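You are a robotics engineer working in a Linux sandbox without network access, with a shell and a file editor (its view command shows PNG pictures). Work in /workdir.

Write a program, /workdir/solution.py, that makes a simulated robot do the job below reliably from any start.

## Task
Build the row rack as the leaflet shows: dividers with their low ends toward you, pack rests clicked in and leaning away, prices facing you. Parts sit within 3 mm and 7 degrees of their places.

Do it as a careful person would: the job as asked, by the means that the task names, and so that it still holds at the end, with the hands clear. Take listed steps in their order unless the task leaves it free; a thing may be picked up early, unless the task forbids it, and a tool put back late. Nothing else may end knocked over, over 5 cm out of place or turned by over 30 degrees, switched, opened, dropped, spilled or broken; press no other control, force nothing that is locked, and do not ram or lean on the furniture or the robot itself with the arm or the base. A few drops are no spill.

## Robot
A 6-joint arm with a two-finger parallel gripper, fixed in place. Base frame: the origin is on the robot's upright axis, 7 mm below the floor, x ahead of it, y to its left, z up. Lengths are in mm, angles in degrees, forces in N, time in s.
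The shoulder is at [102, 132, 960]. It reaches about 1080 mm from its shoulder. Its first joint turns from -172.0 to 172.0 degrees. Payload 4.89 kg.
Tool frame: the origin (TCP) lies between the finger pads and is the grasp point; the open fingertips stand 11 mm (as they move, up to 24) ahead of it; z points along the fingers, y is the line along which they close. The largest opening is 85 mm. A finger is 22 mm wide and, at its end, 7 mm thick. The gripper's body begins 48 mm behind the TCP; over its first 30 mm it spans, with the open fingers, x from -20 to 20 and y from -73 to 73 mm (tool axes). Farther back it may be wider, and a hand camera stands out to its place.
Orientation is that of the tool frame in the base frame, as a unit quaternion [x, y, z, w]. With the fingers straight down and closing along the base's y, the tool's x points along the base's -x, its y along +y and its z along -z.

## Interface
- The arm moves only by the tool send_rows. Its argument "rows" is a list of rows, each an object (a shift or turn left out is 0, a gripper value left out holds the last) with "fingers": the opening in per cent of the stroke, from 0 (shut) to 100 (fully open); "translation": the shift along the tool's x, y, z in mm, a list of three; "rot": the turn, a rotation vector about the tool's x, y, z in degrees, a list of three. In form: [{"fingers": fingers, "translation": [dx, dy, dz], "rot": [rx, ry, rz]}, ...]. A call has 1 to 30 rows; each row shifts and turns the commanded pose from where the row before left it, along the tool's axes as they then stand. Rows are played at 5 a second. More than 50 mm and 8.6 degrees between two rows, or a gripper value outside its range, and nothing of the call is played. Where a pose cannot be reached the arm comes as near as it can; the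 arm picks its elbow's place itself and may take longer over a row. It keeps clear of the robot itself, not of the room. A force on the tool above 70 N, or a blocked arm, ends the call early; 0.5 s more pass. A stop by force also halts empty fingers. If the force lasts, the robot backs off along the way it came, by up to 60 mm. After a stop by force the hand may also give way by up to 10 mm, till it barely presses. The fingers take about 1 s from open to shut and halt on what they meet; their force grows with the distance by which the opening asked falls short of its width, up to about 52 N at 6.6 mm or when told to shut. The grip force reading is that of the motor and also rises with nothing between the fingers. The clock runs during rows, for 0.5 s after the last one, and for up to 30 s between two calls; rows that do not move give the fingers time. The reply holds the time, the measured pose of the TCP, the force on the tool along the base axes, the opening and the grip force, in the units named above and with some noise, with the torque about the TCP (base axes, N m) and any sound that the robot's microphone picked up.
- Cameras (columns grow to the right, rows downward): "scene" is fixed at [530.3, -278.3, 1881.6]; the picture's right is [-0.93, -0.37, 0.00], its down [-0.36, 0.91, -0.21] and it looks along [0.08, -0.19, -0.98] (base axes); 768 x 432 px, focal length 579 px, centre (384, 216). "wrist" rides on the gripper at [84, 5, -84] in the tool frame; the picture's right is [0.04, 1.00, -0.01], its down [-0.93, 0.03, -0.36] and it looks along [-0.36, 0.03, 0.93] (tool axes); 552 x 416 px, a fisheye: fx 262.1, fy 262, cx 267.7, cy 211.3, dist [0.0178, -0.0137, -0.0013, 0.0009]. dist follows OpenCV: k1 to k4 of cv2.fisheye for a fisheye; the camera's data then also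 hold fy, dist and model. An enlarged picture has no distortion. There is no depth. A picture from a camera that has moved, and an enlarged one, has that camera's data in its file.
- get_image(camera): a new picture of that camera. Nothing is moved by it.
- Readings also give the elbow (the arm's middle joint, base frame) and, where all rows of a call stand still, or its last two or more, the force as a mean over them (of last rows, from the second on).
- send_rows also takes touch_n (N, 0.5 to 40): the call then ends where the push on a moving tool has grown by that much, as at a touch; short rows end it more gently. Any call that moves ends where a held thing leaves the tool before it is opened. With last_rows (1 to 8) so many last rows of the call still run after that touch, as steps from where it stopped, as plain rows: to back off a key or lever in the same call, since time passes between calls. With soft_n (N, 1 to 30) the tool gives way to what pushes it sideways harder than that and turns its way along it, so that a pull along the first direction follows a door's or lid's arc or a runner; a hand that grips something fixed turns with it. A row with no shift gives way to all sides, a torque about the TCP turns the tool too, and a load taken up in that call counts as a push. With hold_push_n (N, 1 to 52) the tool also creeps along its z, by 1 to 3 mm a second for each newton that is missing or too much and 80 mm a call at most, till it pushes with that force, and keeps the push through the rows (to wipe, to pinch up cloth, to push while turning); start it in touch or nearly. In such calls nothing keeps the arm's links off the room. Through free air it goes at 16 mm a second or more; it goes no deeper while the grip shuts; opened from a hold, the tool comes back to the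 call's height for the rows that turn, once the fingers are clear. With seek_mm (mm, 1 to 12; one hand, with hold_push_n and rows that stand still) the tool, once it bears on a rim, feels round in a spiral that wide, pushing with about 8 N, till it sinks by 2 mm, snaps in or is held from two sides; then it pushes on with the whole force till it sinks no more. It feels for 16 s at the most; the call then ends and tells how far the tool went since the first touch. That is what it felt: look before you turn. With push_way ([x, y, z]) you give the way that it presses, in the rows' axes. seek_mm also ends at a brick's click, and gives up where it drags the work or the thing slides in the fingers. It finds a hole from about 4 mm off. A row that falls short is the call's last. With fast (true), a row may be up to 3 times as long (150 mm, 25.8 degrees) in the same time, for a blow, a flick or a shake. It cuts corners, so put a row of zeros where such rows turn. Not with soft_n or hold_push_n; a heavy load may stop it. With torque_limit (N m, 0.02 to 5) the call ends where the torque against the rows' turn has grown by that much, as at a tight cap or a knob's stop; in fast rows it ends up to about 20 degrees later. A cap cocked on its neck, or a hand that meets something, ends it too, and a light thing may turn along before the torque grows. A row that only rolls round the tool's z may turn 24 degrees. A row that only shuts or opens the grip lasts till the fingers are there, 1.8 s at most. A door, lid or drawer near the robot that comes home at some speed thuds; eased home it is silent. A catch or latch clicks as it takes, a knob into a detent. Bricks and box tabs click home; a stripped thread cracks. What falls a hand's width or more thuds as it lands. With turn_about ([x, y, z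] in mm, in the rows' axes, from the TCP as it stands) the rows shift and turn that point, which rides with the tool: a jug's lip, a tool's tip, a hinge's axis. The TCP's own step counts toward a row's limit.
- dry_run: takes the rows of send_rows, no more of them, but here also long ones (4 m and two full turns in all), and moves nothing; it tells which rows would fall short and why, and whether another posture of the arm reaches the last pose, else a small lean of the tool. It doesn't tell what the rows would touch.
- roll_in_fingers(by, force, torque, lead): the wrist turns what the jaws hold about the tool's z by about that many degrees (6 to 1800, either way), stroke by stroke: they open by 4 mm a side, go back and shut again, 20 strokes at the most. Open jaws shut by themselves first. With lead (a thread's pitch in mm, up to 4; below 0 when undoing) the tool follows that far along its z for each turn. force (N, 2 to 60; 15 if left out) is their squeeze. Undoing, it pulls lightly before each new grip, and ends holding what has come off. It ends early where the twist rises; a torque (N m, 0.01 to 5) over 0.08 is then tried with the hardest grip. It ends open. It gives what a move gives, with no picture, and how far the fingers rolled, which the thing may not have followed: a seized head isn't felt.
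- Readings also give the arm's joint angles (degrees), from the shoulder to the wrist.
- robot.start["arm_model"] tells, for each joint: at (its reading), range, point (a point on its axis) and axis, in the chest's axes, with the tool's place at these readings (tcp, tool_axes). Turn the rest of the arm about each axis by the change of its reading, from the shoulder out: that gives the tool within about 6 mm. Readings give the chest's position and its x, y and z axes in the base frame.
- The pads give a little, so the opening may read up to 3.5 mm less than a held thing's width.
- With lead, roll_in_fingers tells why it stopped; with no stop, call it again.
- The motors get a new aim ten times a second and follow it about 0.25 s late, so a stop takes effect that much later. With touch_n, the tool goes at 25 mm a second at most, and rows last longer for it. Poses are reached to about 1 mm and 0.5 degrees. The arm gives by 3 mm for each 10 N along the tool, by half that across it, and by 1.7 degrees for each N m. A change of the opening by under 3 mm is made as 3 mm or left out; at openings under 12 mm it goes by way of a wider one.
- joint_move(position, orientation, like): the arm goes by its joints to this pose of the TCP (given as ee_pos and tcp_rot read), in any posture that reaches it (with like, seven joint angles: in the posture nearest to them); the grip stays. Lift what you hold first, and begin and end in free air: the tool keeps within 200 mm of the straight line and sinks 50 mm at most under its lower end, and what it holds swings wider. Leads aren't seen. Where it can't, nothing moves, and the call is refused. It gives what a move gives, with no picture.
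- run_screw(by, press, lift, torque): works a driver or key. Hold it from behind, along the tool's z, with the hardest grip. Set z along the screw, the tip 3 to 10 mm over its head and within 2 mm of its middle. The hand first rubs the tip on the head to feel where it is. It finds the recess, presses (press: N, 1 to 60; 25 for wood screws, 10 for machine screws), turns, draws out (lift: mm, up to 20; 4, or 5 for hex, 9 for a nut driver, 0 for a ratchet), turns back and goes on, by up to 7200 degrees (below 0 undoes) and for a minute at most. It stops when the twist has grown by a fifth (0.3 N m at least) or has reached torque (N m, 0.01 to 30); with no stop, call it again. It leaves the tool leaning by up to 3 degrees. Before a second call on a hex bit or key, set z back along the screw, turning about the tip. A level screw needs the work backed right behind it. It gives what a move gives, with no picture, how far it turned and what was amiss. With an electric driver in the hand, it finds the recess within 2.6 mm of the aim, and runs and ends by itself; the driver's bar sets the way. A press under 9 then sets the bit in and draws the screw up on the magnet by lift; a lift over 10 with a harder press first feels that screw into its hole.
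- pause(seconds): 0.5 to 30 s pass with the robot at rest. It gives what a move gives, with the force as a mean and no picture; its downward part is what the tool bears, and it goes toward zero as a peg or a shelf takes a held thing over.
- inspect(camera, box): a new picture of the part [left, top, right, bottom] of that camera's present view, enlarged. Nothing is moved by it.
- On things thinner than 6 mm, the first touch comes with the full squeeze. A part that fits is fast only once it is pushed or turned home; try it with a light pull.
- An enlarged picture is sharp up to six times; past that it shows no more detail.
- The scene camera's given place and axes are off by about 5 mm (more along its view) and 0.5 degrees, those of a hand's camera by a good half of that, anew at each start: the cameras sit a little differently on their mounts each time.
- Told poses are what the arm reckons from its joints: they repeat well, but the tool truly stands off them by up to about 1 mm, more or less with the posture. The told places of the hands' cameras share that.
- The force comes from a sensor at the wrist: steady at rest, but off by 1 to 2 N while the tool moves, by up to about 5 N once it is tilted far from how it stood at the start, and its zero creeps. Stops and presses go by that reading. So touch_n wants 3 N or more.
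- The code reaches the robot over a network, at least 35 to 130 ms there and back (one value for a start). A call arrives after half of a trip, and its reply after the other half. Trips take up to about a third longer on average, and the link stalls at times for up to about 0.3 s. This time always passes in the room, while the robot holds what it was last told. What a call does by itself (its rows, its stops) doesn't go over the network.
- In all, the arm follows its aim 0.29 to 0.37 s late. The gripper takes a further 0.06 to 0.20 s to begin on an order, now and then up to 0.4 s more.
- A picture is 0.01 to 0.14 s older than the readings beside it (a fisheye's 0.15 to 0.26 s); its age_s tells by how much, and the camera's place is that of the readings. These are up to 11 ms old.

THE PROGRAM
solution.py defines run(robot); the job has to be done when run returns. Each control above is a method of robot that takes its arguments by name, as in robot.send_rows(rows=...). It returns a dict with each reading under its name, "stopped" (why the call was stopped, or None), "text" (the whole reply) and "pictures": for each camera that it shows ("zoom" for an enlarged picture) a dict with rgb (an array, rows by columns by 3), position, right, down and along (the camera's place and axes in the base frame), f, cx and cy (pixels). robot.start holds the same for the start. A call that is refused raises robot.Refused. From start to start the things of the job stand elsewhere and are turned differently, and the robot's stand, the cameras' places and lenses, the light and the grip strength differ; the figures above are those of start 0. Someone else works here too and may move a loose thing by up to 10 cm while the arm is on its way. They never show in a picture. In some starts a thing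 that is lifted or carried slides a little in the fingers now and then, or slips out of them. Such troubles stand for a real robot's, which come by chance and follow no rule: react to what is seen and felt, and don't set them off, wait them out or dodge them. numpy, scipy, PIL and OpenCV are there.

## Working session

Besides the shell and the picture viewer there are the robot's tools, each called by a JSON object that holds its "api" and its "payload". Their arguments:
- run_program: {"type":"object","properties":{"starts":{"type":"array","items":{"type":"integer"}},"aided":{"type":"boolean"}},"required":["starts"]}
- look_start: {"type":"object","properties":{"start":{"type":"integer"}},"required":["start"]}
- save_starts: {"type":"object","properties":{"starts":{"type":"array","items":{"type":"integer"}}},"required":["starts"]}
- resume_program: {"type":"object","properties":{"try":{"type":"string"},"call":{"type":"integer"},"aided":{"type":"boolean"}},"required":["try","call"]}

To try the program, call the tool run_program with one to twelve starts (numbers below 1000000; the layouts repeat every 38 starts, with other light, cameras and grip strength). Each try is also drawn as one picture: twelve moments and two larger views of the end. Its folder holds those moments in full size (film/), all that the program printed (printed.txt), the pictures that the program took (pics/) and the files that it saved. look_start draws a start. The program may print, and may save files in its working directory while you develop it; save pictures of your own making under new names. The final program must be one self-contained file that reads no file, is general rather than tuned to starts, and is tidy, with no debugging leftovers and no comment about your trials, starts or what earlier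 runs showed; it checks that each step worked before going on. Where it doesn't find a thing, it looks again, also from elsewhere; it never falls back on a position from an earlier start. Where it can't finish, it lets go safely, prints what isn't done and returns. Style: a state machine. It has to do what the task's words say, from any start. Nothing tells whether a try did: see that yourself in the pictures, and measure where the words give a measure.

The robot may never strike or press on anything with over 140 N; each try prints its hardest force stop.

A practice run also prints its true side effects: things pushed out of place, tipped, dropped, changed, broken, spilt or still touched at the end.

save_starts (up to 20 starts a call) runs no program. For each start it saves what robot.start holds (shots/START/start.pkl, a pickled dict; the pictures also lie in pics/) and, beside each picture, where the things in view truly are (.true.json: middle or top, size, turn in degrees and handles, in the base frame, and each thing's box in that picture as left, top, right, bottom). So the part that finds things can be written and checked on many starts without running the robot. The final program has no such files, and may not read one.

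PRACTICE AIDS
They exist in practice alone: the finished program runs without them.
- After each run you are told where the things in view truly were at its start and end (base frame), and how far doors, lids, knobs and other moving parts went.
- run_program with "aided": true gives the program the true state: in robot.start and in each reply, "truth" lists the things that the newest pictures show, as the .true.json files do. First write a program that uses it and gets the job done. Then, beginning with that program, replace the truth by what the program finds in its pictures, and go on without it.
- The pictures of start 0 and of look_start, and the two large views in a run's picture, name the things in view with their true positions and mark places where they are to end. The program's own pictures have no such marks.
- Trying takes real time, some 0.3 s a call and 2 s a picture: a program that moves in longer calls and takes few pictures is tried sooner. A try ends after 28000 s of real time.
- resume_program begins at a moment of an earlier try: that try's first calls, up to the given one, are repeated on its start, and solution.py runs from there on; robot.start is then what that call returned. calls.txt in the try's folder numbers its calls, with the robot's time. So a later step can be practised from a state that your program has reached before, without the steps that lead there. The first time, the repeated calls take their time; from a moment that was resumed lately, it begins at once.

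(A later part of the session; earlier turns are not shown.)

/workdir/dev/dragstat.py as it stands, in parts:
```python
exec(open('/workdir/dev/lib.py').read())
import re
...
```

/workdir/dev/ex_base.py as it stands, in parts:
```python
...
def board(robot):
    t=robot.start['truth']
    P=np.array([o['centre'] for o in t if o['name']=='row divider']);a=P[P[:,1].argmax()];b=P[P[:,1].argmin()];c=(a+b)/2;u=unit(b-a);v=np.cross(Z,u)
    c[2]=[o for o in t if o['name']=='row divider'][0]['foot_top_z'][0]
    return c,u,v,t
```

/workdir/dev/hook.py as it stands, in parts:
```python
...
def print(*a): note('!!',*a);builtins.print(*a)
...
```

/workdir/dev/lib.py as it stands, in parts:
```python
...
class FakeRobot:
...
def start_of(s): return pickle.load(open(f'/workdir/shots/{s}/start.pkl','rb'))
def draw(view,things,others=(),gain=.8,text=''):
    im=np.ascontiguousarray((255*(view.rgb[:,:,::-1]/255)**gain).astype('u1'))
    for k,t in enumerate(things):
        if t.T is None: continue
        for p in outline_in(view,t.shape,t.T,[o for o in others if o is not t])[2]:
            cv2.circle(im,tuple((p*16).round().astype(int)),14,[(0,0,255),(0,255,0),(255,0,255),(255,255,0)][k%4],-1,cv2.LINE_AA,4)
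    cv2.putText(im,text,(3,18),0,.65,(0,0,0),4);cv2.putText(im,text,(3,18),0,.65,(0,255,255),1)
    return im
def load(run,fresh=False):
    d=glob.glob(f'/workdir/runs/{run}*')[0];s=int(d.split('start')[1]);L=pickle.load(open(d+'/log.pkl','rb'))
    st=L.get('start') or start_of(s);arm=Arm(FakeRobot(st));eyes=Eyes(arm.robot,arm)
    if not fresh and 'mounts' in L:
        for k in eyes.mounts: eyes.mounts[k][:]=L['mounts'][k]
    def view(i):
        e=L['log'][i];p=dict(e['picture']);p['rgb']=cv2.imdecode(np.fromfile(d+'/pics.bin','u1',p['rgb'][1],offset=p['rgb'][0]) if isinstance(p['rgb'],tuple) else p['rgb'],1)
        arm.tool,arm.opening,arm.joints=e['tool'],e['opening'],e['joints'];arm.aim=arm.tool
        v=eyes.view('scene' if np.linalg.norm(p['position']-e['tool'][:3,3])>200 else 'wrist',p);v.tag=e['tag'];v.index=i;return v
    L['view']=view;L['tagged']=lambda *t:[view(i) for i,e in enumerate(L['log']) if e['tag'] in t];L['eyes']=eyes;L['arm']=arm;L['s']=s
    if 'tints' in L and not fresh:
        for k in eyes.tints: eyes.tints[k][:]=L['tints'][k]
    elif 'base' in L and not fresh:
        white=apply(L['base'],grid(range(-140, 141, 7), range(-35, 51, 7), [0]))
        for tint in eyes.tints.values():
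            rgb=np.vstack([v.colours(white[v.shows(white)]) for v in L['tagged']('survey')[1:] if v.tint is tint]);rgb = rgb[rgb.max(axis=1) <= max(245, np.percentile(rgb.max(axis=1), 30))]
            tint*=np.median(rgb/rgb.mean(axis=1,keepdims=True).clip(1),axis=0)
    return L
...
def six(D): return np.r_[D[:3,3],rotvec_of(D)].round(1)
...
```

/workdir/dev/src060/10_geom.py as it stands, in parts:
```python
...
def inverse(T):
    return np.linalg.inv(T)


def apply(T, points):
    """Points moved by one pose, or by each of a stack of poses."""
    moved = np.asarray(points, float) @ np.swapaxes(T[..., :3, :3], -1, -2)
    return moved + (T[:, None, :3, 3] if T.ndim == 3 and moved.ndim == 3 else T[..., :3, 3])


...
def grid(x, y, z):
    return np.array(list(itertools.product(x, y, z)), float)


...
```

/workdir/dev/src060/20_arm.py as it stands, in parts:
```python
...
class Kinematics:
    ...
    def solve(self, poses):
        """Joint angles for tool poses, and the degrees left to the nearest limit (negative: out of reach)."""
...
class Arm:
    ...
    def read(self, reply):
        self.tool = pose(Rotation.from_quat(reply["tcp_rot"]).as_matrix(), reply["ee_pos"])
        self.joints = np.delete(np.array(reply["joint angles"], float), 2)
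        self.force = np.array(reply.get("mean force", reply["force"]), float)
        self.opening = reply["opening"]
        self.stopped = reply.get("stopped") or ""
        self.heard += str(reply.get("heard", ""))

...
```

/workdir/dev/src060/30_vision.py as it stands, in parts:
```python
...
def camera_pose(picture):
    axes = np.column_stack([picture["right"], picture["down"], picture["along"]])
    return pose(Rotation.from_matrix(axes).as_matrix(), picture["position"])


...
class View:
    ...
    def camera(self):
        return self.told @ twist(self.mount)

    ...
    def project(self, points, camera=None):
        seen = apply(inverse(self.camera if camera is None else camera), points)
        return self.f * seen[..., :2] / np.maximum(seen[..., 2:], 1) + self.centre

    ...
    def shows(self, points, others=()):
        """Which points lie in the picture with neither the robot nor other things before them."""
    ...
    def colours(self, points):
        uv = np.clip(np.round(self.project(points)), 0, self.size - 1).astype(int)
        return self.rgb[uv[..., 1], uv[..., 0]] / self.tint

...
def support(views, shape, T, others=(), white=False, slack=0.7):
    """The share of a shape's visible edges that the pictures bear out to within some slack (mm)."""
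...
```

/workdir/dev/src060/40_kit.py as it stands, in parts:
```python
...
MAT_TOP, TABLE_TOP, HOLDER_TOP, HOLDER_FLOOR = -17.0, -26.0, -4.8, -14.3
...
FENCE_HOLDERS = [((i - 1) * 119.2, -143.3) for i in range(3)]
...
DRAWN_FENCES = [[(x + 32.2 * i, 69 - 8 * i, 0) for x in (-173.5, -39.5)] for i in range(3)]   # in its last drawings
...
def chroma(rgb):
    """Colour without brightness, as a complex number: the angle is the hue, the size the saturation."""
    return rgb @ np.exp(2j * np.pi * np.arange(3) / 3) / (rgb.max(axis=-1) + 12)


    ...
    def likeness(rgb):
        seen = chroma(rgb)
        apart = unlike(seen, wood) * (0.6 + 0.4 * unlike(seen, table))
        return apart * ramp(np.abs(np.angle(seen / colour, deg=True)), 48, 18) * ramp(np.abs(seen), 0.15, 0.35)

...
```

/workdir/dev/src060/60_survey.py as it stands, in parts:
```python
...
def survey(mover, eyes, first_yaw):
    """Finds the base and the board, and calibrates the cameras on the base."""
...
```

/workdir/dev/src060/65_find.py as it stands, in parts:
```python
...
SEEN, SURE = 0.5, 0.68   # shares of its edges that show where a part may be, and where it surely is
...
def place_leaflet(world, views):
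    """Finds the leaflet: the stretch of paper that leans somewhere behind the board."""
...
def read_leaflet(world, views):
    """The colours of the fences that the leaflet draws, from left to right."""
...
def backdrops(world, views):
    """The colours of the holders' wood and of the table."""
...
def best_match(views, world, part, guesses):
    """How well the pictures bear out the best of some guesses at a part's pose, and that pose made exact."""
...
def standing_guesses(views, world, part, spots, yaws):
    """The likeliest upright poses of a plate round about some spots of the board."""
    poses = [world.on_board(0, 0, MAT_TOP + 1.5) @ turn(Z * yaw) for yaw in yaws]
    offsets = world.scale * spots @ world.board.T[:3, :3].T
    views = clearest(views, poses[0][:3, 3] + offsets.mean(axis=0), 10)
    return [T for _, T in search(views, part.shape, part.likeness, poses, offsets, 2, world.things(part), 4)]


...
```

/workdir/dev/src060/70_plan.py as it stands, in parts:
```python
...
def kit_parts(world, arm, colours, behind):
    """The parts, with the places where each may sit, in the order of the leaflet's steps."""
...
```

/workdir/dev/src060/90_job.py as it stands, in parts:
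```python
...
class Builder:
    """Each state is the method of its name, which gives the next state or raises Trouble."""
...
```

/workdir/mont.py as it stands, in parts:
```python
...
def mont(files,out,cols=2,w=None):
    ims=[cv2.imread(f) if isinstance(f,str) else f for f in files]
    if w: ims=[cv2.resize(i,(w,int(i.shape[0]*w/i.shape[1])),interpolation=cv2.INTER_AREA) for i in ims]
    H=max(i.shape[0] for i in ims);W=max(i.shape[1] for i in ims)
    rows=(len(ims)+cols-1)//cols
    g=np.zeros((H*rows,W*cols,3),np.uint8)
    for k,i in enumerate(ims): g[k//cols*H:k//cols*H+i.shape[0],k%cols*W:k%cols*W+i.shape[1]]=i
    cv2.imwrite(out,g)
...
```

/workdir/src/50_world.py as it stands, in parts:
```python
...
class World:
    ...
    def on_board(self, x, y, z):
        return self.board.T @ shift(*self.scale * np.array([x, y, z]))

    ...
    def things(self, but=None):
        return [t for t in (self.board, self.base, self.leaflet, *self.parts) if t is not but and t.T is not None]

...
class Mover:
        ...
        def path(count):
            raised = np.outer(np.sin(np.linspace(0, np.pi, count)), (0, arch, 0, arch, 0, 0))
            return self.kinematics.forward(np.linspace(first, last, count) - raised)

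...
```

View /tmp/m.png

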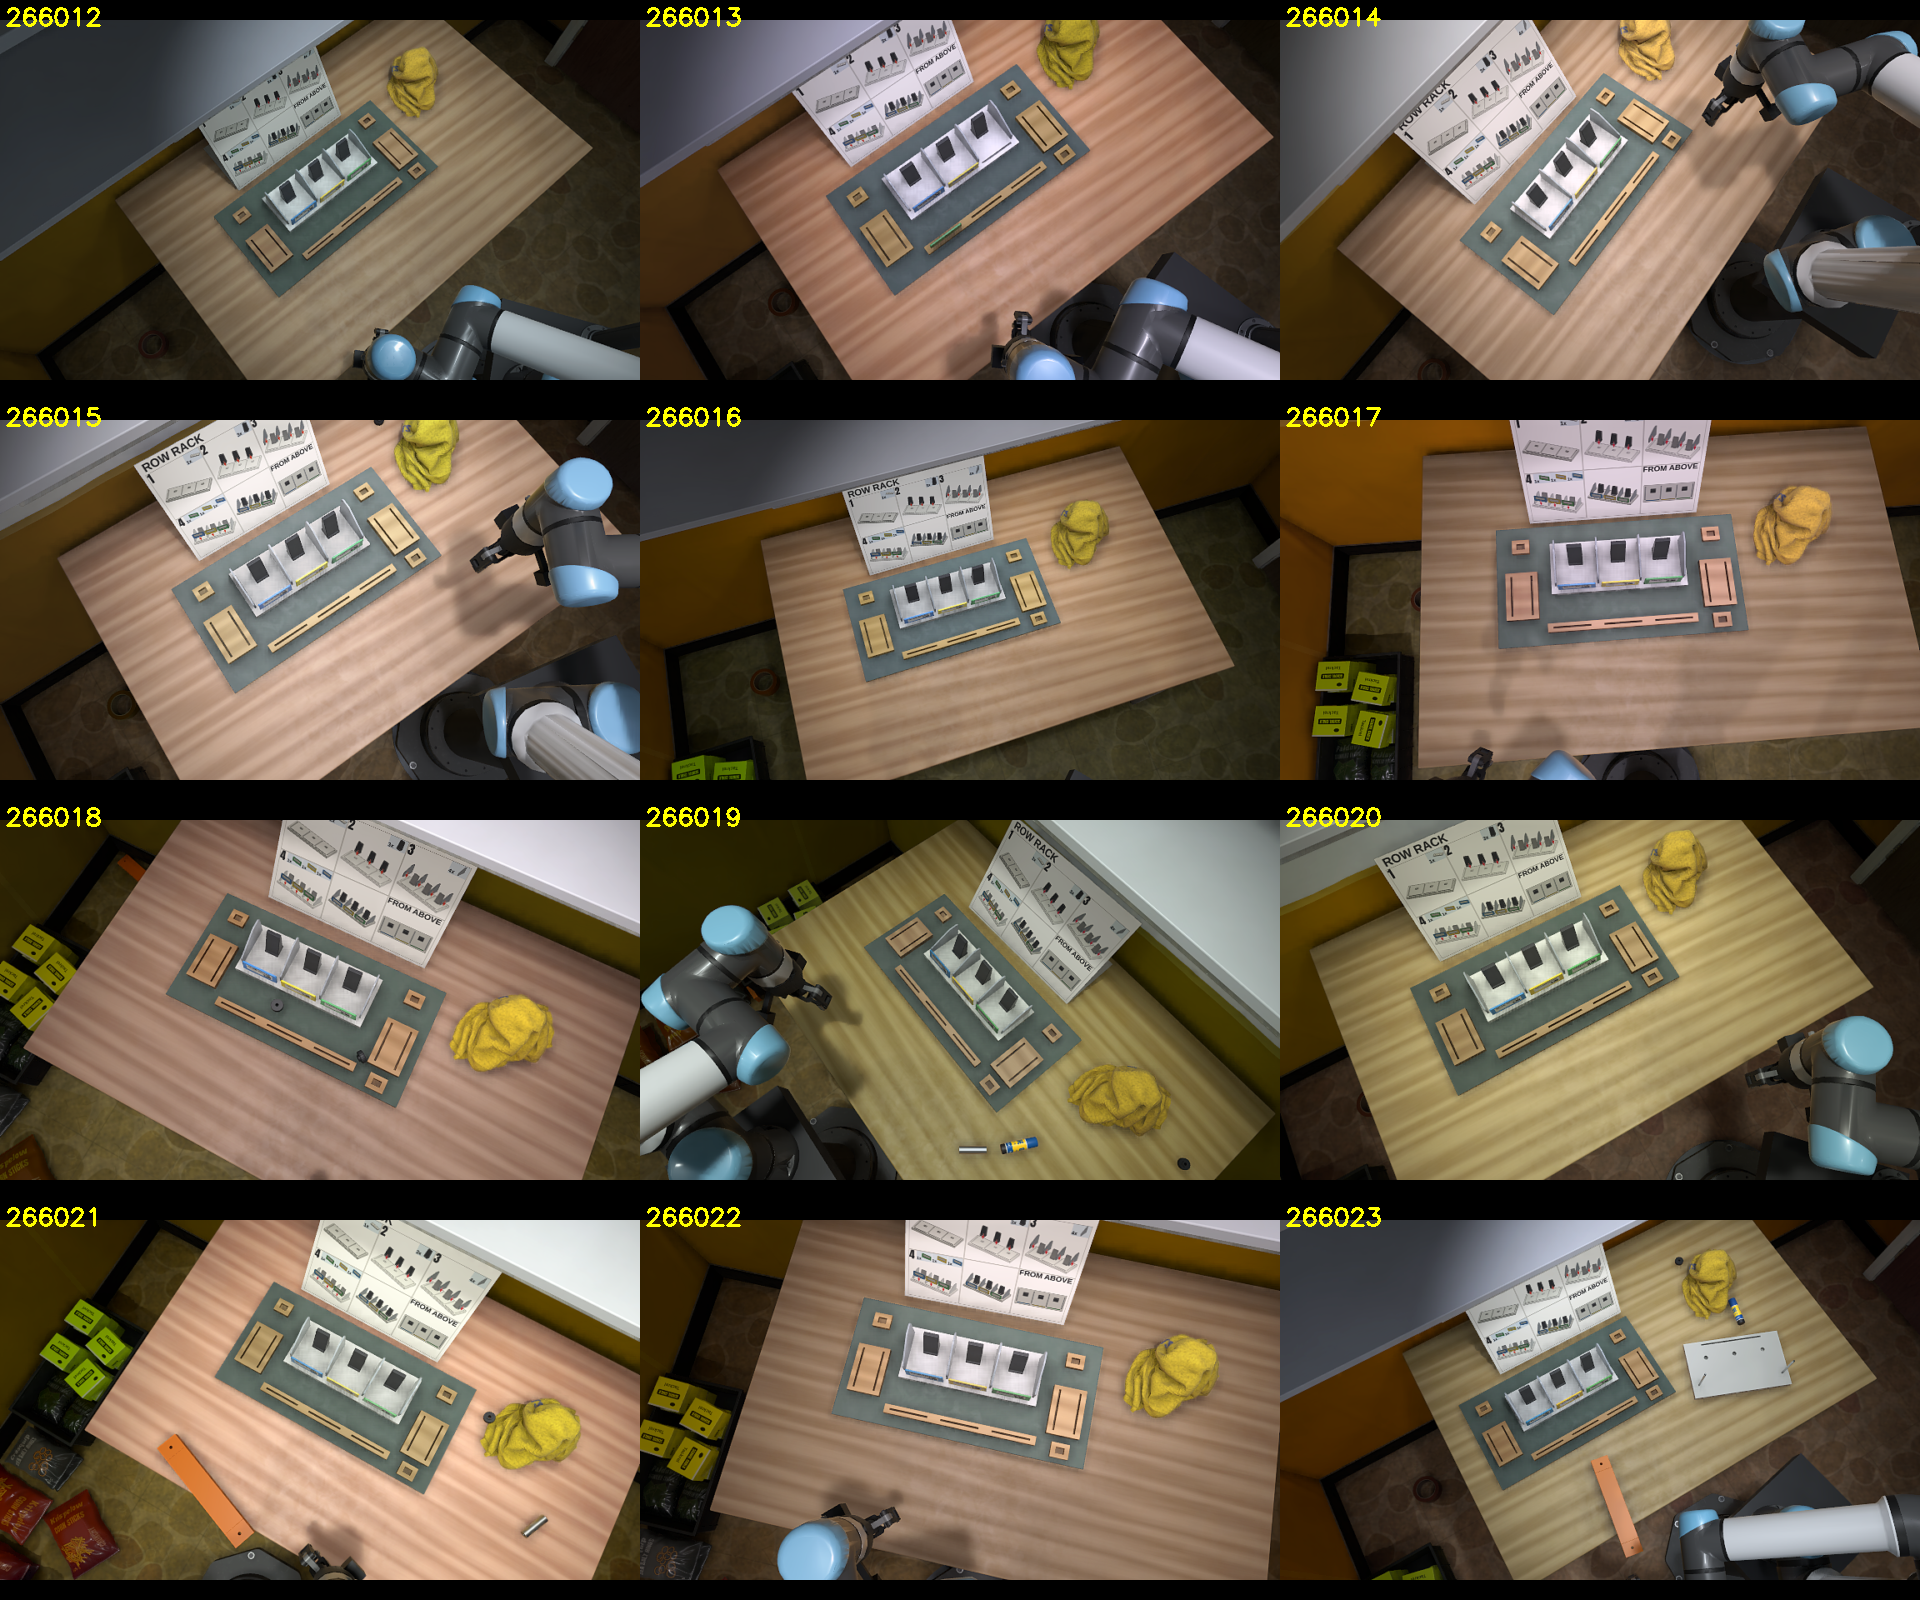

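View /workdir/runs/060_start266013/film.png

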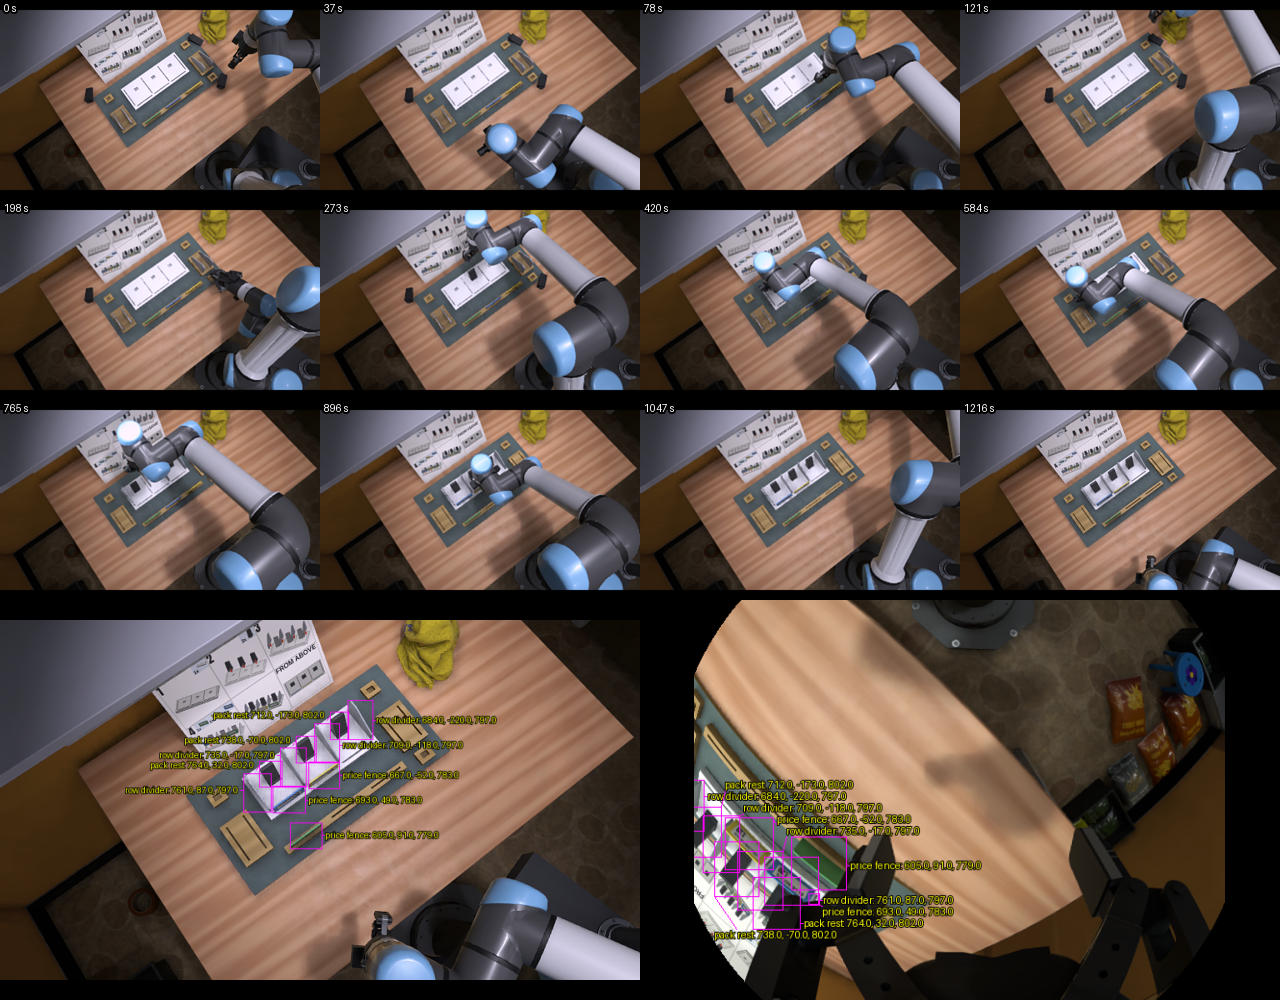

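```bash
cd /workdir && sed -n 50,230p src/65_find.py; ls runs/060_start266013 runs/060_start266013/pics | head -40; ls runs/060_start266013/pics | wc -l
```

```text
    return reliefs


def fit_sheet(views, T, size):
    """How well the pictures bear out the leaflet's sheet near a pose and a size, and those two made exact."""
    sheet, cameras = leaflet_shape(LEAFLET_SIZE[0], size, 2), [view.camera for view in views]
    x = fit(views, sheet, lambda v: (T @ twist(v) @ np.diag([*[1 + v[6]] * 3, 1]), cameras),
            (10, 10, 10, 0.3, 0.3, 0.3, 0.03), (20, 16, 12, 9, 6, 4, 3), white=True)
    exact, size = T @ twist(x), size * (1 + x[6])
    return support(views, leaflet_shape(LEAFLET_SIZE[0], size, 2), exact, white=True, slack=2), exact, size


def place_leaflet(world, views):
    """Finds the leaflet: the stretch of paper that leans somewhere behind the board."""
    stand, along = world.on_board(*LEAFLET_FOOT) @ turn(X * LEAFLET_SLOPE), np.arange(-500, 500, 2)
    strip = apply(stand, grid(along, range(25, 45, 4), [0]))
    paper = np.cumsum(resemblance(views, paperiness, strip).reshape(len(along), -1).mean(axis=1) - 0.45)
    right = np.argmax(paper - np.minimum.accumulate(paper))
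    left, right = along[np.argmin(paper[:right + 1])], along[right]
    size, T = (right - left) / LEAFLET_SIZE[0], stand @ shift((left + right) / 2)
    if not 0.75 < size < 1.3:
        raise Trouble("the leaflet is not to be seen")
    fits = [fit_sheet(views, shift(*back * world.board.T[:3, 1]) @ T, size) for back in (-10, 5, 20, 35)]
    _, T, size = max(fits, key=lambda sheet: sheet[0])
    world.leaflet = Thing(leaflet_shape(LEAFLET_SIZE[0], size), T)


def read_leaflet(world, views):
    """The colours of the fences that the leaflet draws, from left to right."""
    sheet, colours = world.leaflet, []
    to_paper = -34 * sheet.T[:3, 1]
    for spots in DRAWN_FENCES:
        patches = [apply(sheet.T, sheet.shape.scale * (grid(range(-11, 12), range(-8, 9), [0]) + at)) for at in spots]
        inks = [chroma(view.colours(patch)) - chroma(view.colours(patch + to_paper)).mean()
                for view in views for patch in patches if view.shows(np.vstack([patch, patch + to_paper])).all()]
        colours.append(median_chroma([np.average(ink, weights=np.abs(ink) ** 2 + 1e-9) for ink in inks]))
    if min(map(abs, colours)) < 0.03 or min(abs(np.angle(a / b)) for a, b in itertools.combinations(colours, 2)) < 0.5:
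        raise Trouble("the colours on the leaflet can't be told apart")
    return colours


def backdrops(world, views):
    """The colours of the holders' wood and of the table."""
    holders = np.vstack([grid((-9, 9), range(-50, 51, 10), [-1]) + (*at, 0) for at in DIVIDER_HOLDERS])
    table, colours = grid(range(-300, 301, 30), range(-340, -219, 30), [TABLE_TOP]), []
    for points in (apply(world.board.T, world.scale * spots) for spots in (holders, table)):
        tones = np.concatenate([chroma(view.colours(points[view.shows(points)])) for view in views])
        colours.append(median_chroma(tones[np.abs(tones) > 0.18]))
    return colours


def best_of(matches):
    return max(matches, key=lambda match: match.score, default=Match())


def collides(world, part, points):
    """Whether points of a part reach through the table or the leaflet's drawings, or lie where another part is."""
    distances = {other: other.shape.distance(apply(inverse(other.T), points)) for other in world.things(part)}
    taken = any(distance.clip(0).mean() < 4 for other, distance in distances.items() if other in world.parts)
    heights = points[:, 2] - world.board.T[2, 3]
    return taken or heights.mean() < TABLE_TOP - 6 or np.any((distances[world.leaflet] < -6) & (heights > 15))


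def best_match(views, world, part, guesses):
    """How well the pictures bear out the best of some guesses at a part's pose, and that pose made exact."""
    shape, others = part.shape, world.things(part)
    inner = 0.8 * shape.points[::4] + 0.2 * shape.points.mean(axis=0)

    def match(T, reaches):
        near = clearest(views, apply(T, shape.middle), 7)
        T = refine(near, shape, T, (5, 5, 5, 8, 8, 8), reaches, others)
        if collides(world, part, apply(T, inner)):
            return Match(0.0, T, near)
        coloured = ramp(resemblance(near, part.likeness, apply(T, inner), others).mean(), 0, 0.35)
        if part.kind.name != "fence":   # in the shade, grey takes on the colour of what is near
            coloured = max(coloured, 0.88)
        shares = [view.shows(apply(T, part.kind.bulk[::3]) + Z, others).mean() for view in near]
        twice_in_sight = ramp(sorted([0, 0, *shares])[-2], 0.2, 0.5)
        return Match(support(near, shape, T, others) * coloured * twice_in_sight, T, near)

    best = best_of(match(T, reaches) for T in guesses for reaches in (COARSE, FINE))
    for _ in range(2):
        if 0.3 < best.score < 0.88:   # the fit may have caught an edge next to the right one
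            sights = [unit(apply(best.T, shape.middle) - view.eye) for view in best.views[:3]]
            steps = np.vstack([2.5 * best.T[:3, :3].T, 4 * np.array(sights)])
            best = best_of([best, *(match(shift(*step) @ best.T, FINE) for step in (*steps, *-steps))])
    return best


def standing_guesses(views, world, part, spots, yaws):
    """The likeliest upright poses of a plate round about some spots of the board."""
    poses = [world.on_board(0, 0, MAT_TOP + 1.5) @ turn(Z * yaw) for yaw in yaws]
    offsets = world.scale * spots @ world.board.T[:3, :3].T
    views = clearest(views, poses[0][:3, 3] + offsets.mean(axis=0), 10)
    return [T for _, T in search(views, part.shape, part.likeness, poses, offsets, 2, world.things(part), 4)]


def likely_spots(views, world, part, points, count):
    """The middles of those clusters of raised points that are coloured most like a part."""
    points = points[np.unique(np.round(points / 4), axis=0, return_index=True)[1]]
    weights, spots = 0.05 + resemblance(views, part.likeness, points, world.things(part)), []
    near = KDTree(points).query_ball_point(points, part.shape.radius)
    while len(spots) < count and weights.any():
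        cluster = max(near, key=lambda members: weights[members].sum())
        spots.append(np.average(points[cluster], axis=0, weights=weights[cluster]))
        weights[cluster] = 0
    return spots


def lying_guesses(views, world, part, spots, rises):
    """The likeliest poses of a part that lies about some spots, on the ground there or raised off it."""
    offsets = (world.ground(spots) + np.outer(rises, Z)[:, None]).reshape(-1, 3)
    lying = [turn(Z * yaw) @ T for yaw in range(0, 360, 8) for T in part.kind.lying]
    hits = [hit for some in np.array_split(offsets, len(offsets) // 12000 + 1)
            for hit in search(views, part.shape, part.likeness, lying, some, 3, world.things(part), 8)]
    return [T for _, T in sorted(hits, key=lambda hit: -hit[0])[:8]]


def bands(views, world, part, T):
    """The colours across the front of a fence at pose T, and which of them show, in each picture that faces it."""
    band = apply(T, world.scale * grid(range(-29, 30), [-PLATE / 2], range(20, 26))).reshape(59, -1, 3)
    facing = [view for view in views if unit(part.middle - view.eye) @ T[:3, 1] > 0.2]
    return [(view.colours(band), view.shows(band, world.things(part))) for view in facing]


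def label_evidence(fronts):
    """How much more a fence's front shows printed and white than blank and coloured."""
    total = 0.0
    for rgb, shown in fronts:
        tone = np.log(rgb.mean(axis=-1) + 12)
        printed = ramp(np.mean(np.abs(tone[2:] - tone[:-2]) * (shown[2:] & shown[:-2])), 0.035, 0.09)
        total += np.mean(shown * (2 * printed + ramp(np.abs(chroma(rgb)), 0.25, 0.1) - 1.35))
    return total


def figure_evidence(fronts):
    """How much more print a fence's label shows on its right than on its left."""
    total = 0.0
    for rgb, shown in fronts:
        strokes = np.abs(rgb[2:] - rgb[:-2])
        left, right = strokes[:17].mean(), strokes[-17:].mean()
        total += ramp(shown.mean(), 0.85, 1) * (right - left) / (right + left + 1)
    return total


def turn_by_price(views, world, part):
    """Settles which way round and up a fence is: the white label is on its front, the price on the label's right."""
    round_about, upended = half_turn(Z, part.shape.middle), half_turn(Y, part.shape.middle)
    front, back = (label_evidence(bands(views, world, part, T)) for T in (part.T, part.T @ round_about))
    if front - back + 0.5 * part.price_seen < 0:
        part.T = part.T @ round_about
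    upright = figure_evidence(bands(views, world, part, part.T))
    if upright < -0.5:
        part.T = part.T @ upended
    part.price_seen |= abs(upright) > 0.5


def take_stock(views, world, raised):
    """Looks for each part where such parts are laid out; those that aren't seen there keep no pose."""
    def adopt(part, guesses):
        match = best_match(views, world, part, guesses)
        part.T = match.T if match.score > SEEN else None

    rests, dividers, fences = (list(same) for _, same in itertools.groupby(world.parts, lambda part: part.kind))
    for part, at in zip(dividers, DIVIDER_HOLDERS):
        in_slot = [world.on_board(*at, HOLDER_FLOOR) @ turn(Z * yaw) @ turn(X * lean)
                   for yaw in (-90, 90) for lean in (-4, 0, 4)]
        spots = grid(range(-30, 31, 2), range(-24, 25, 2), [0]) + (*at, 0)
        adopt(part, in_slot + standing_guesses(views, world, part, spots, [*range(-111, -68, 3), *range(69, 112, 3)]))
    for part in fences:
        adopt(part, standing_guesses(views, world, part, grid(range(-170, 171, 2), range(-190, -100, 2), [0]),
                                     range(-24, 25, 3)))
    spots = likely_spots(views, world, rests[0], unexplained(world, raised), 6)
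    found = [best_match(views, world, rests[0], lying_guesses(clearest(views, spot, 5), world, rests[0],
                                                              spot + disc(30, 3), (-4, 0, 4, 9, 14))) for spot in spots]
    for part in rests:
        adopt(part, [match.T for match in found if match.score > SEEN])
runs/060_start266013:
calls.txt
film
film.png
pics
printed.txt
solution.py

runs/060_start266013/pics:
000_scene.json
000_scene.png
000_wrist.json
000_wrist.png
003_scene.json
003_scene.png
004_zoom.json
004_zoom.png
007_zoom.json
007_zoom.png
008_zoom.json
008_zoom.png
012_zoom.json
012_zoom.png
013_zoom.json
013_zoom.png
017_zoom.json
017_zoom.png
018_zoom.json
018_zoom.png
022_zoom.json
022_zoom.png
023_zoom.json
023_zoom.png
027_zoom.json
027_zoom.png
030_zoom.json
030_zoom.png
033_zoom.json
033_zoom.png
037_zoom.json
524
```

```bash
cd /workdir && sed -n 1,150p src/30_vision.py && grep -n "def kit_parts" -A22 src/*.py; head -12 runs/060_start266013/calls.txt | cut -c1-200; cat runs/060_start266013/pics/007_zoom.json; ls runs/060_start266013/pics/*.png | head -75 | xargs -n1 basename | tr '\n' ' '
```

```text
# --------------------------------------------------------------------------- pictures

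BINS = 8          # edge directions that the coarse search tells apart
BORDER = 120      # cells of padding round an evidence map
GRADES = 500      # whole numbers to a unit of tone, in the blurred copies that are kept of a picture
UNSEEN = 0.3      # evidence granted to an edge that no picture shows


def camera_pose(picture):
    axes = np.column_stack([picture["right"], picture["down"], picture["along"]])
    return pose(Rotation.from_matrix(axes).as_matrix(), picture["position"])


def sample(image, uv):
    """The image's values at a table of sub-pixel places."""
    uv = uv.astype(np.float32)
    return cv2.remap(image, uv[..., 0], uv[..., 1], cv2.INTER_LINEAR, borderMode=cv2.BORDER_REPLICATE)


class View:
    """A picture without distortion, its camera, and what of the robot stands in its way."""

    def __init__(self, picture, mount, tint, arm):
        self.rgb, self.blurred = np.asarray(picture["rgb"], np.uint8), {}
        self.size = np.array(self.rgb.shape[1::-1])
        self.f, self.centre = picture["f"], np.array([picture["cx"], picture["cy"]]) - 0.5
        self.told, self.mount, self.tint = camera_pose(picture), mount, tint
        self.in_front = [Thing(arm.hand(arm.opening).shape, arm.tool)]
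        self.spheres = arm.kinematics.spheres(arm.joints[None])[0]

    @property
    def tone(self):
        return np.sqrt(self.rgb.astype(np.float32) + 4)

    @property
    def camera(self):
        return self.told @ twist(self.mount)

    @property
    def eye(self):
        return self.camera[:3, 3]

    def project(self, points, camera=None):
        seen = apply(inverse(self.camera if camera is None else camera), points)
        return self.f * seen[..., :2] / np.maximum(seen[..., 2:], 1) + self.centre

    def rays(self, uv):
        return np.insert((uv - self.centre) / self.f, 2, 1, axis=-1) @ self.camera[:3, :3].T

    def magnification(self, point):
        """Pixels to a millimetre at a point."""
        return self.f / max(apply(inverse(self.camera), point)[2], 0.5 * np.linalg.norm(point - self.eye))

    def shows(self, points, others=()):
        """Which points lie in the picture with neither the robot nor other things before them."""
        uv, eye = self.project(points), self.eye
        shown = np.all((uv > 3) & (uv < self.size - 4), axis=-1)
        points = points[shown]
        along = unit(points - eye) @ (self.spheres - eye).T
        beside = dot(self.spheres - eye, self.spheres - eye) - along ** 2
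        clear = ~np.any((along > 0) & (beside < LINK_RADIUS ** 2), axis=-1)
        for thing in self.in_front:
            clear &= ~thing.hides(eye, points, grow=1.0)
        for thing in others:
            clear &= ~thing.hides(eye, points)
        shown[shown] = clear
        return shown

    def colours(self, points):
        uv = np.clip(np.round(self.project(points)), 0, self.size - 1).astype(int)
        return self.rgb[uv[..., 1], uv[..., 0]] / self.tint

    def evidence(self, likeness, cell, known):
        """Coarse maps (0 to 255) of the edges in each direction, and last of a likeness, in cells of some pixels.

        Edges at the known pixels belong to other things and count no more than those that are out of sight.
        """
        def shrink(image):
            image = cv2.GaussianBlur(image, (0, 0), max(0.45 * cell, 0.6))
            size = tuple(np.ceil(self.size / cell).astype(int).tolist())
            return cv2.warpAffine(image, np.eye(2, 3) / cell, size, borderMode=cv2.BORDER_REPLICATE)

        tone = shrink(self.tone)
        gx, gy = (cv2.Sobel(tone, cv2.CV_32F, *order) / 4 for order in ((1, 0), (0, 1)))
        xx, xy, yy = dot(gx, gx), dot(gx, gy), dot(gy, gy)
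        strength = np.sqrt(np.hypot(xx - yy, 2 * xy))
        strength = np.maximum(strength - 0.75 * cv2.GaussianBlur(strength, (0, 0), 1.5), 0)
        strength = strength / (strength + 0.45)
        taken = np.zeros(strength.shape, np.uint8)
        taken[tuple(np.minimum(np.round(known[:, ::-1] / cell), np.array(taken.shape) - 1).astype(int).T)] = 1
        strength = np.where(cv2.dilate(taken, None), np.minimum(strength, UNSEEN), strength)
        direction = np.arctan2(2 * xy, xx - yy) / 2
        maps = [strength * np.cos(direction - np.pi * b / BINS) ** 8 for b in range(BINS)]
        maps = [np.maximum(m, 0.7 * cv2.dilate(m, None)) for m in maps] + [likeness(shrink(self.rgb) / self.tint)]
        maps = np.pad(maps, ((0, 0), (BORDER, BORDER), (BORDER, BORDER)), constant_values=UNSEEN)
        return (255 * maps).astype(np.uint8)

    def edges_near(self, uv, normals, reach, darkening):
        """Offsets (pixels) and strengths of the best edges along the normals; some have to darken that way."""
        step = max(1, round(reach / 12))
        if step not in self.blurred:
            self.blurred[step] = np.int16(GRADES * cv2.GaussianBlur(self.tone, (0, 0), 0.8 * step))
        tone = self.blurred[step]
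        offsets = np.arange(-int(reach / step) - 2, int(reach / step) + 3) * step
        line = uv[:, None] + normals[:, None] * offsets[:, None]
        profile = sum(sample(tone, line + aside * normals[:, None, ::-1] * (1, -1)) for aside in (-2.5, 0, 2.5))
        slope = (profile[:, 2:] - profile[:, :-2]) / (3 * GRADES)
        strength = np.linalg.norm(slope, axis=2)
        left, mid, right = strength[:, :-2], strength[:, 1:-1], strength[:, 2:]
        peak = (mid >= left) & (mid >= right) & ~(darkening[:, None] & (slope[:, 1:-1].sum(axis=2) > 0))
        best = (peak * np.sqrt(mid) * np.exp(-(offsets[2:-2] / reach) ** 2)).argmax(axis=1)
        left, mid, right, peak = (a[np.arange(len(best)), best] for a in (left, mid, right, peak))
        between = np.clip(0.5 * (left - right) / np.minimum(left - 2 * mid + right, -1e-6), -1, 1)
        return offsets[2:-2][best] + step * between, mid * peak


class Eyes:
    """Takes enlarged pictures of places, and keeps how each camera is found to sit and to tint what it sees."""

    def __init__(self, robot, arm):
        self.robot, self.arm = robot, arm
        self.lenses = robot.start["pictures"]
        self.mounts = {"wrist": np.zeros(6), "scene": np.zeros(6)}
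        self.tints = {"wrist": np.ones(3), "scene": np.ones(3)}

    @property
    def scene_camera(self):
        return camera_pose(self.lenses["scene"]) @ twist(self.mounts["scene"])

    def pixels(self, camera, points):
        """Where points fall in a camera's whole picture, and that picture's size."""
        lens = self.lenses[camera]
        seen = apply(inverse(self.scene_camera if camera == "scene" else self.arm.tool @ self.arm.camera), points)
        angle = np.minimum(np.arctan2(np.linalg.norm(seen[..., :2], axis=-1), seen[..., 2]), 0.9)
        radius = np.tan(angle) if camera == "scene" else angle
        uv = lens["f"] * unit(seen[..., :2]) * radius[..., None] + (lens["cx"], lens["cy"])
        return uv, np.array(np.shape(lens["rgb"])[1::-1])

    def view(self, camera, picture):
        return View(picture, self.mounts[camera], self.tints[camera], self.arm)

    def whole_scene(self):
        return self.view("scene", self.robot.get_image(camera="scene")["pictures"]["scene"])

    def zoom(self, camera, points, margin=10.0):
        """An enlarged picture that holds the points with some millimetres around them."""
        around = np.reshape(points, (-1, 1, 3)) + margin * np.vstack([np.eye(3), -np.eye(3)])
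        uv, size = self.pixels(camera, around.reshape(-1, 3))
src/70_plan.py:29:def kit_parts(world, arm, colours, behind):
src/70_plan.py-30-    """The parts, with the places where each may sit, in the order of the leaflet's steps."""
src/70_plan.py-31-    def homes(holes, yaw):
src/70_plan.py-32-        return [Place(world.base, (*at, -SLOT_DEPTH), turn(Z * yaw), SLOT_DEPTH) for at in holes]
src/70_plan.py-33-
src/70_plan.py-34-    rest, divider, fence = (kind(world.scale, arm) for kind in (rest_kind, divider_kind, fence_kind))
src/70_plan.py-35-    sockets, slots, fronts = homes(SOCKETS, 0), homes(DIVIDER_SLOTS, 90), homes(FENCE_SLOTS, 0)
src/70_plan.py-36-    return [*(Part(rest, blackness, sockets) for _ in sockets), *(Part(divider, greyness, slots) for _ in slots),
src/70_plan.py-37-            *(Part(fence, hue_likeness(colour, *behind), [home]) for colour, home in zip(colours, fronts))]
src/70_plan.py-38-
src/70_plan.py-39-
src/70_plan.py-40-def stopovers(world, kind):
src/70_plan.py-41-    """Groups of places to put a part down on its way; from each group it can go on to an earlier one."""
src/70_plan.py-42-    board, flips = world.board, [np.eye(4), turn(Z * 180)]
src/70_plan.py-43-    if kind.name == "pack rest":
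src/70_plan.py-44-        groups = [[Place(board, (*at, HOLDER_TOP - SLOT_DEPTH), flip, SLOT_DEPTH)
src/70_plan.py-45-                   for at in REST_HOLDERS for flip in flips],
src/70_plan.py-46-                  [Place(world.base, (*at, -SLOT_DEPTH), flips[1], SLOT_DEPTH) for at in SOCKETS]]
src/70_plan.py-47-    else:
src/70_plan.py-48-        slots = [(at, flip @ turn(Z * 90)) for at in DIVIDER_HOLDERS for flip in flips]
src/70_plan.py-49-        slots += [(at, flip) for at in FENCE_HOLDERS for flip in flips if kind.name == "fence"]
src/70_plan.py-50-        half = kind.shape.corners[:, 0].max()
src/70_plan.py-51-        ends = [shift(-7, 0, half) @ turn(-Y * 90)] if kind.name == "divider" else [
1 0.1 s dry_run
2 2.3 s send_rows
3 2.4 s get_image
4 2.7 s inspect
5 3.1 s dry_run
6 6.6 s send_rows
7 6.9 s inspect
8 7.8 s inspect
9 8.2 s dry_run
10 11.7 s send_rows
11 11.8 s inspect
12 12.1 s inspect
{"position": [556.1, -18.0, 1094.3], "right": [0.2987, 0.9543, -0.0093], "down": [0.7016, -0.2129, 0.6799], "along": [0.6469, -0.2097, -0.7332], "f": 266.1, "cx": 264.6, "cy": 307.8, "age_s": 0.183}000_scene.png 000_wrist.png 003_scene.png 004_zoom.png 007_zoom.png 008_zoom.png 012_zoom.png 013_zoom.png 017_zoom.png 018_zoom.png 022_zoom.png 023_zoom.png 027_zoom.png 030_zoom.png 033_zoom.png 037_zoom.png 040_zoom.png 043_zoom.png 047_zoom.png 050_zoom.png 053_zoom.png 057_zoom.png 060_zoom.png 063_zoom.png 067_zoom.png 070_zoom.png 073_zoom.png 077_zoom.png 080_zoom.png 083_zoom.png 087_zoom.png 090_zoom.png 093_zoom.png 097_zoom.png 100_zoom.png 103_zoom.png 107_zoom.png 110_zoom.png 113_zoom.png 117_zoom.png 120_zoom.png 123_zoom.png 127_zoom.png 130_zoom.png 133_zoom.png 137_zoom.png 140_zoom.png 143_zoom.png 147_zoom.png 150_zoom.png 153_zoom.png 157_zoom.png 160_zoom.png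 163_zoom.png 167_zoom.png 170_zoom.png 173_zoom.png 177_zoom.png 178_zoom.png 179_zoom.png 180_zoom.png 184_zoom.png 187_zoom.png 191_zoom.png 194_zoom.png 203_zoom.png 204_zoom.png 207_zoom.png 208_zoom.png 222_zoom.png 225_zoom.png 228_zoom.png 232_zoom.png 240_zoom.png 241_zoom.png 
```

{"api": "save_starts", "payload": {"starts": [266013]}}

```text
shots/266013: start.pkl, pics/000_scene.true.json, pics/000_wrist.true.json
```

```bash
cd /workdir && grep -n "def hue_likeness" -B22 -A22 src/30_vision.py; cat > dev/replay.py <<'EOF'
exec(open('/workdir/dev/lib.py').read())
def replay(run):
    d=glob.glob(f'/workdir/runs/{run}*')[0];s=int(d.split('start')[1]);b=Builder(FakeRobot(start_of(s)));arm=b.arm
    files=sorted(glob.glob(d+'/pics/*.png'),key=lambda f:int(os.path.basename(f).split('_')[0]))[2:];it=iter(files)
    def view(f):
        p=json.load(open(f[:-3]+'json'));p['rgb']=cv2.imread(f)[:,:,::-1].copy()
        cam='scene' if p['position'][2]>1600 else 'wrist'
        if cam=='wrist':
            arm.tool=arm.aim=camera_pose(p)@inverse(arm.camera);arm.joints=arm.kinematics.solve(arm.tool[None])[0][0]
        v=b.eyes.view(cam,p);v.file=os.path.basename(f)
        if cam=='scene': v.spheres=np.zeros((0,3));v.in_front=[]
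        return v
    told=arm.camera.copy()
    b.eyes.zoom=b.eyes.whole_scene=lambda *a:view(next(it))
    b.mover.look_at=b.mover.travel=b.mover.park=lambda *a,**k:None
    b.survey()
    rest=[]
    while sum(v.mount is b.eyes.mounts['scene'] for v in rest)<4: rest.append(view(next(it)))
    return b,rest[:-4:3],rest[-4:],view,files
EOF
cat > /tmp/t.py <<'EOF'
exec(open('/workdir/dev/replay.py').read())
b,wr,sc,view,files=replay('060_start266013');w=b.world;views=[*b.views[1:],*wr,*sc]
place_leaflet(w,views);cols=read_leaflet(w,views);bd=backdrops(w,wr)
print('tints',b.eyes.tints,'leaflet',six(inverse(w.board.T)@w.leaflet.T),w.leaflet.shape.scale,w.scale)
print('hues',np.angle(cols,deg=True),np.abs(cols),'back',np.angle(bd,deg=True),np.abs(bd))
w.parts=kit_parts(w,b.arm,cols,bd)
for part in w.parts[7:]:
    g=standing_guesses(views, w, part, grid(range(-170, 171, 2), range(-190, -100, 2), [0]),range(-24, 25, 3))
    m=best_match(views,w,part,g);print([six(inverse(w.board.T)@T) for T in g],m.score,six(inverse(w.board.T)@m.T))
    if m.score>SEEN: part.T=m.T
T=w.on_board(*FENCE_HOLDERS[0],HOLDER_FLOOR);m=best_match(views,w,part,[T]);print('slot',m.score,six(inverse(w.board.T)@m.T),support(m.views,part.shape,m.T,w.things(part)))
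inner=apply(m.T,0.8 * part.shape.points[::4] + 0.2 * part.shape.points.mean(axis=0))
for v in m.views:
    s=v.shows(inner,w.things(part));c=chroma(v.colours(inner[s]));print(v.file,s.sum(),np.percentile(np.angle(c,deg=True),[25,50,75]),np.percentile(abs(c),[25,50,75]),part.likeness(v.colours(inner[s])).mean())
ims=[draw(v,[w.leaflet]) for v in b.views[1:]+sc[1::2]]
for v,im in zip(b.views[1:]+sc[1::2],ims):
    for spots in DRAWN_FENCES:
        for at in spots: cv2.circle(im,tuple(v.project(apply(w.leaflet.T,w.leaflet.shape.scale*np.array(at,float))).round().astype(int).tolist()),6,(255,0,255),1)
mont(ims,'/tmp/m.png',3)
EOF
time timeout 280 python /tmp/t.py
```

```text
tints {'wrist': array([0.94, 0.97, 1.09]), 'scene': array([1.01, 0.95, 1.03])} leaflet [-14.4 147.3 -22.1  59.9   0.4   0.4] 0.9525974475543683 1.0410753666509374
hues [-142.04   53.08  151.75] [0.32 0.27 0.18] back [38.38 26.26] [0.35 0.33]
[array([   0. , -149.9,  -16.1,   -0. ,    0. ,   -0. ]), array([ -12.5, -149.9,  -16.1,   -0. ,    0. ,   -0. ]), array([  10.4, -149.9,  -16.1,   -0. ,    0. ,   -0. ]), array([  18.7, -149.9,  -16.1,    0. ,    0. ,    3. ])] 0.8832094100123674 [   0.2 -149.6  -14.8   -0.6    0.1    0.1]
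[array([ 124.9, -149.9,  -16.1,   -0. ,    0. ,   -0. ]), array([ 133.3, -147.8,  -16.1,    0. ,    0. ,    3. ]), array([ 143.7, -147.8,  -16.1,    0. ,    0. ,    3. ]), array([ 116.6, -149.9,  -16.1,   -0. ,    0. ,   -0. ])] 0.7655998769219736 [ 125.1 -148.7  -15.     0.3   -0.7    0.4]
[array([-124.9, -149.9,  -16.1,   -0. ,    0. ,   -0. ]), array([ -93.7, -147.8,  -16.1,   -0. ,    0. ,   -0. ]), array([-112.4, -152. ,  -16.1,   -0. ,   -0. ,   -6. ]), array([-135.3, -147.8,  -16.1,   -0. ,    0. ,   -0. ])] 0.4820762473520824 [-123.6 -149.   -13.9    0.5   -0.9    0. ]
slot 0.48184606460903995 [-123.5 -149.   -13.8    0.4   -0.9    0. ] 0.864688228002282
007_zoom.png 37 [116.9  121.24 129.97] [0.29 0.32 0.34] 0.4960062970145087
097_zoom.png 37 [101.23 113.54 126.76] [0.31 0.34 0.35] 0.388458590419294
107_zoom.png 37 [111.55 121.22 125.28] [0.25 0.29 0.31] 0.35932697340383907
177_zoom.png 37 [107.98 117.54 123.01] [0.27 0.29 0.32] 0.27699984572553765
117_zoom.png 37 [ 82.79 115.82 125.05] [0.27 0.28 0.3 ] 0.2525156435637248
179_zoom.png 37 [112.73 117.9  120.83] [0.25 0.28 0.31] 0.26695937961875993
178_zoom.png 37 [100.99 118.63 122.73] [0.26 0.29 0.31] 0.26854861759301
real	0m21.190s
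user	0m22.692s
sys	0m0.284s
```

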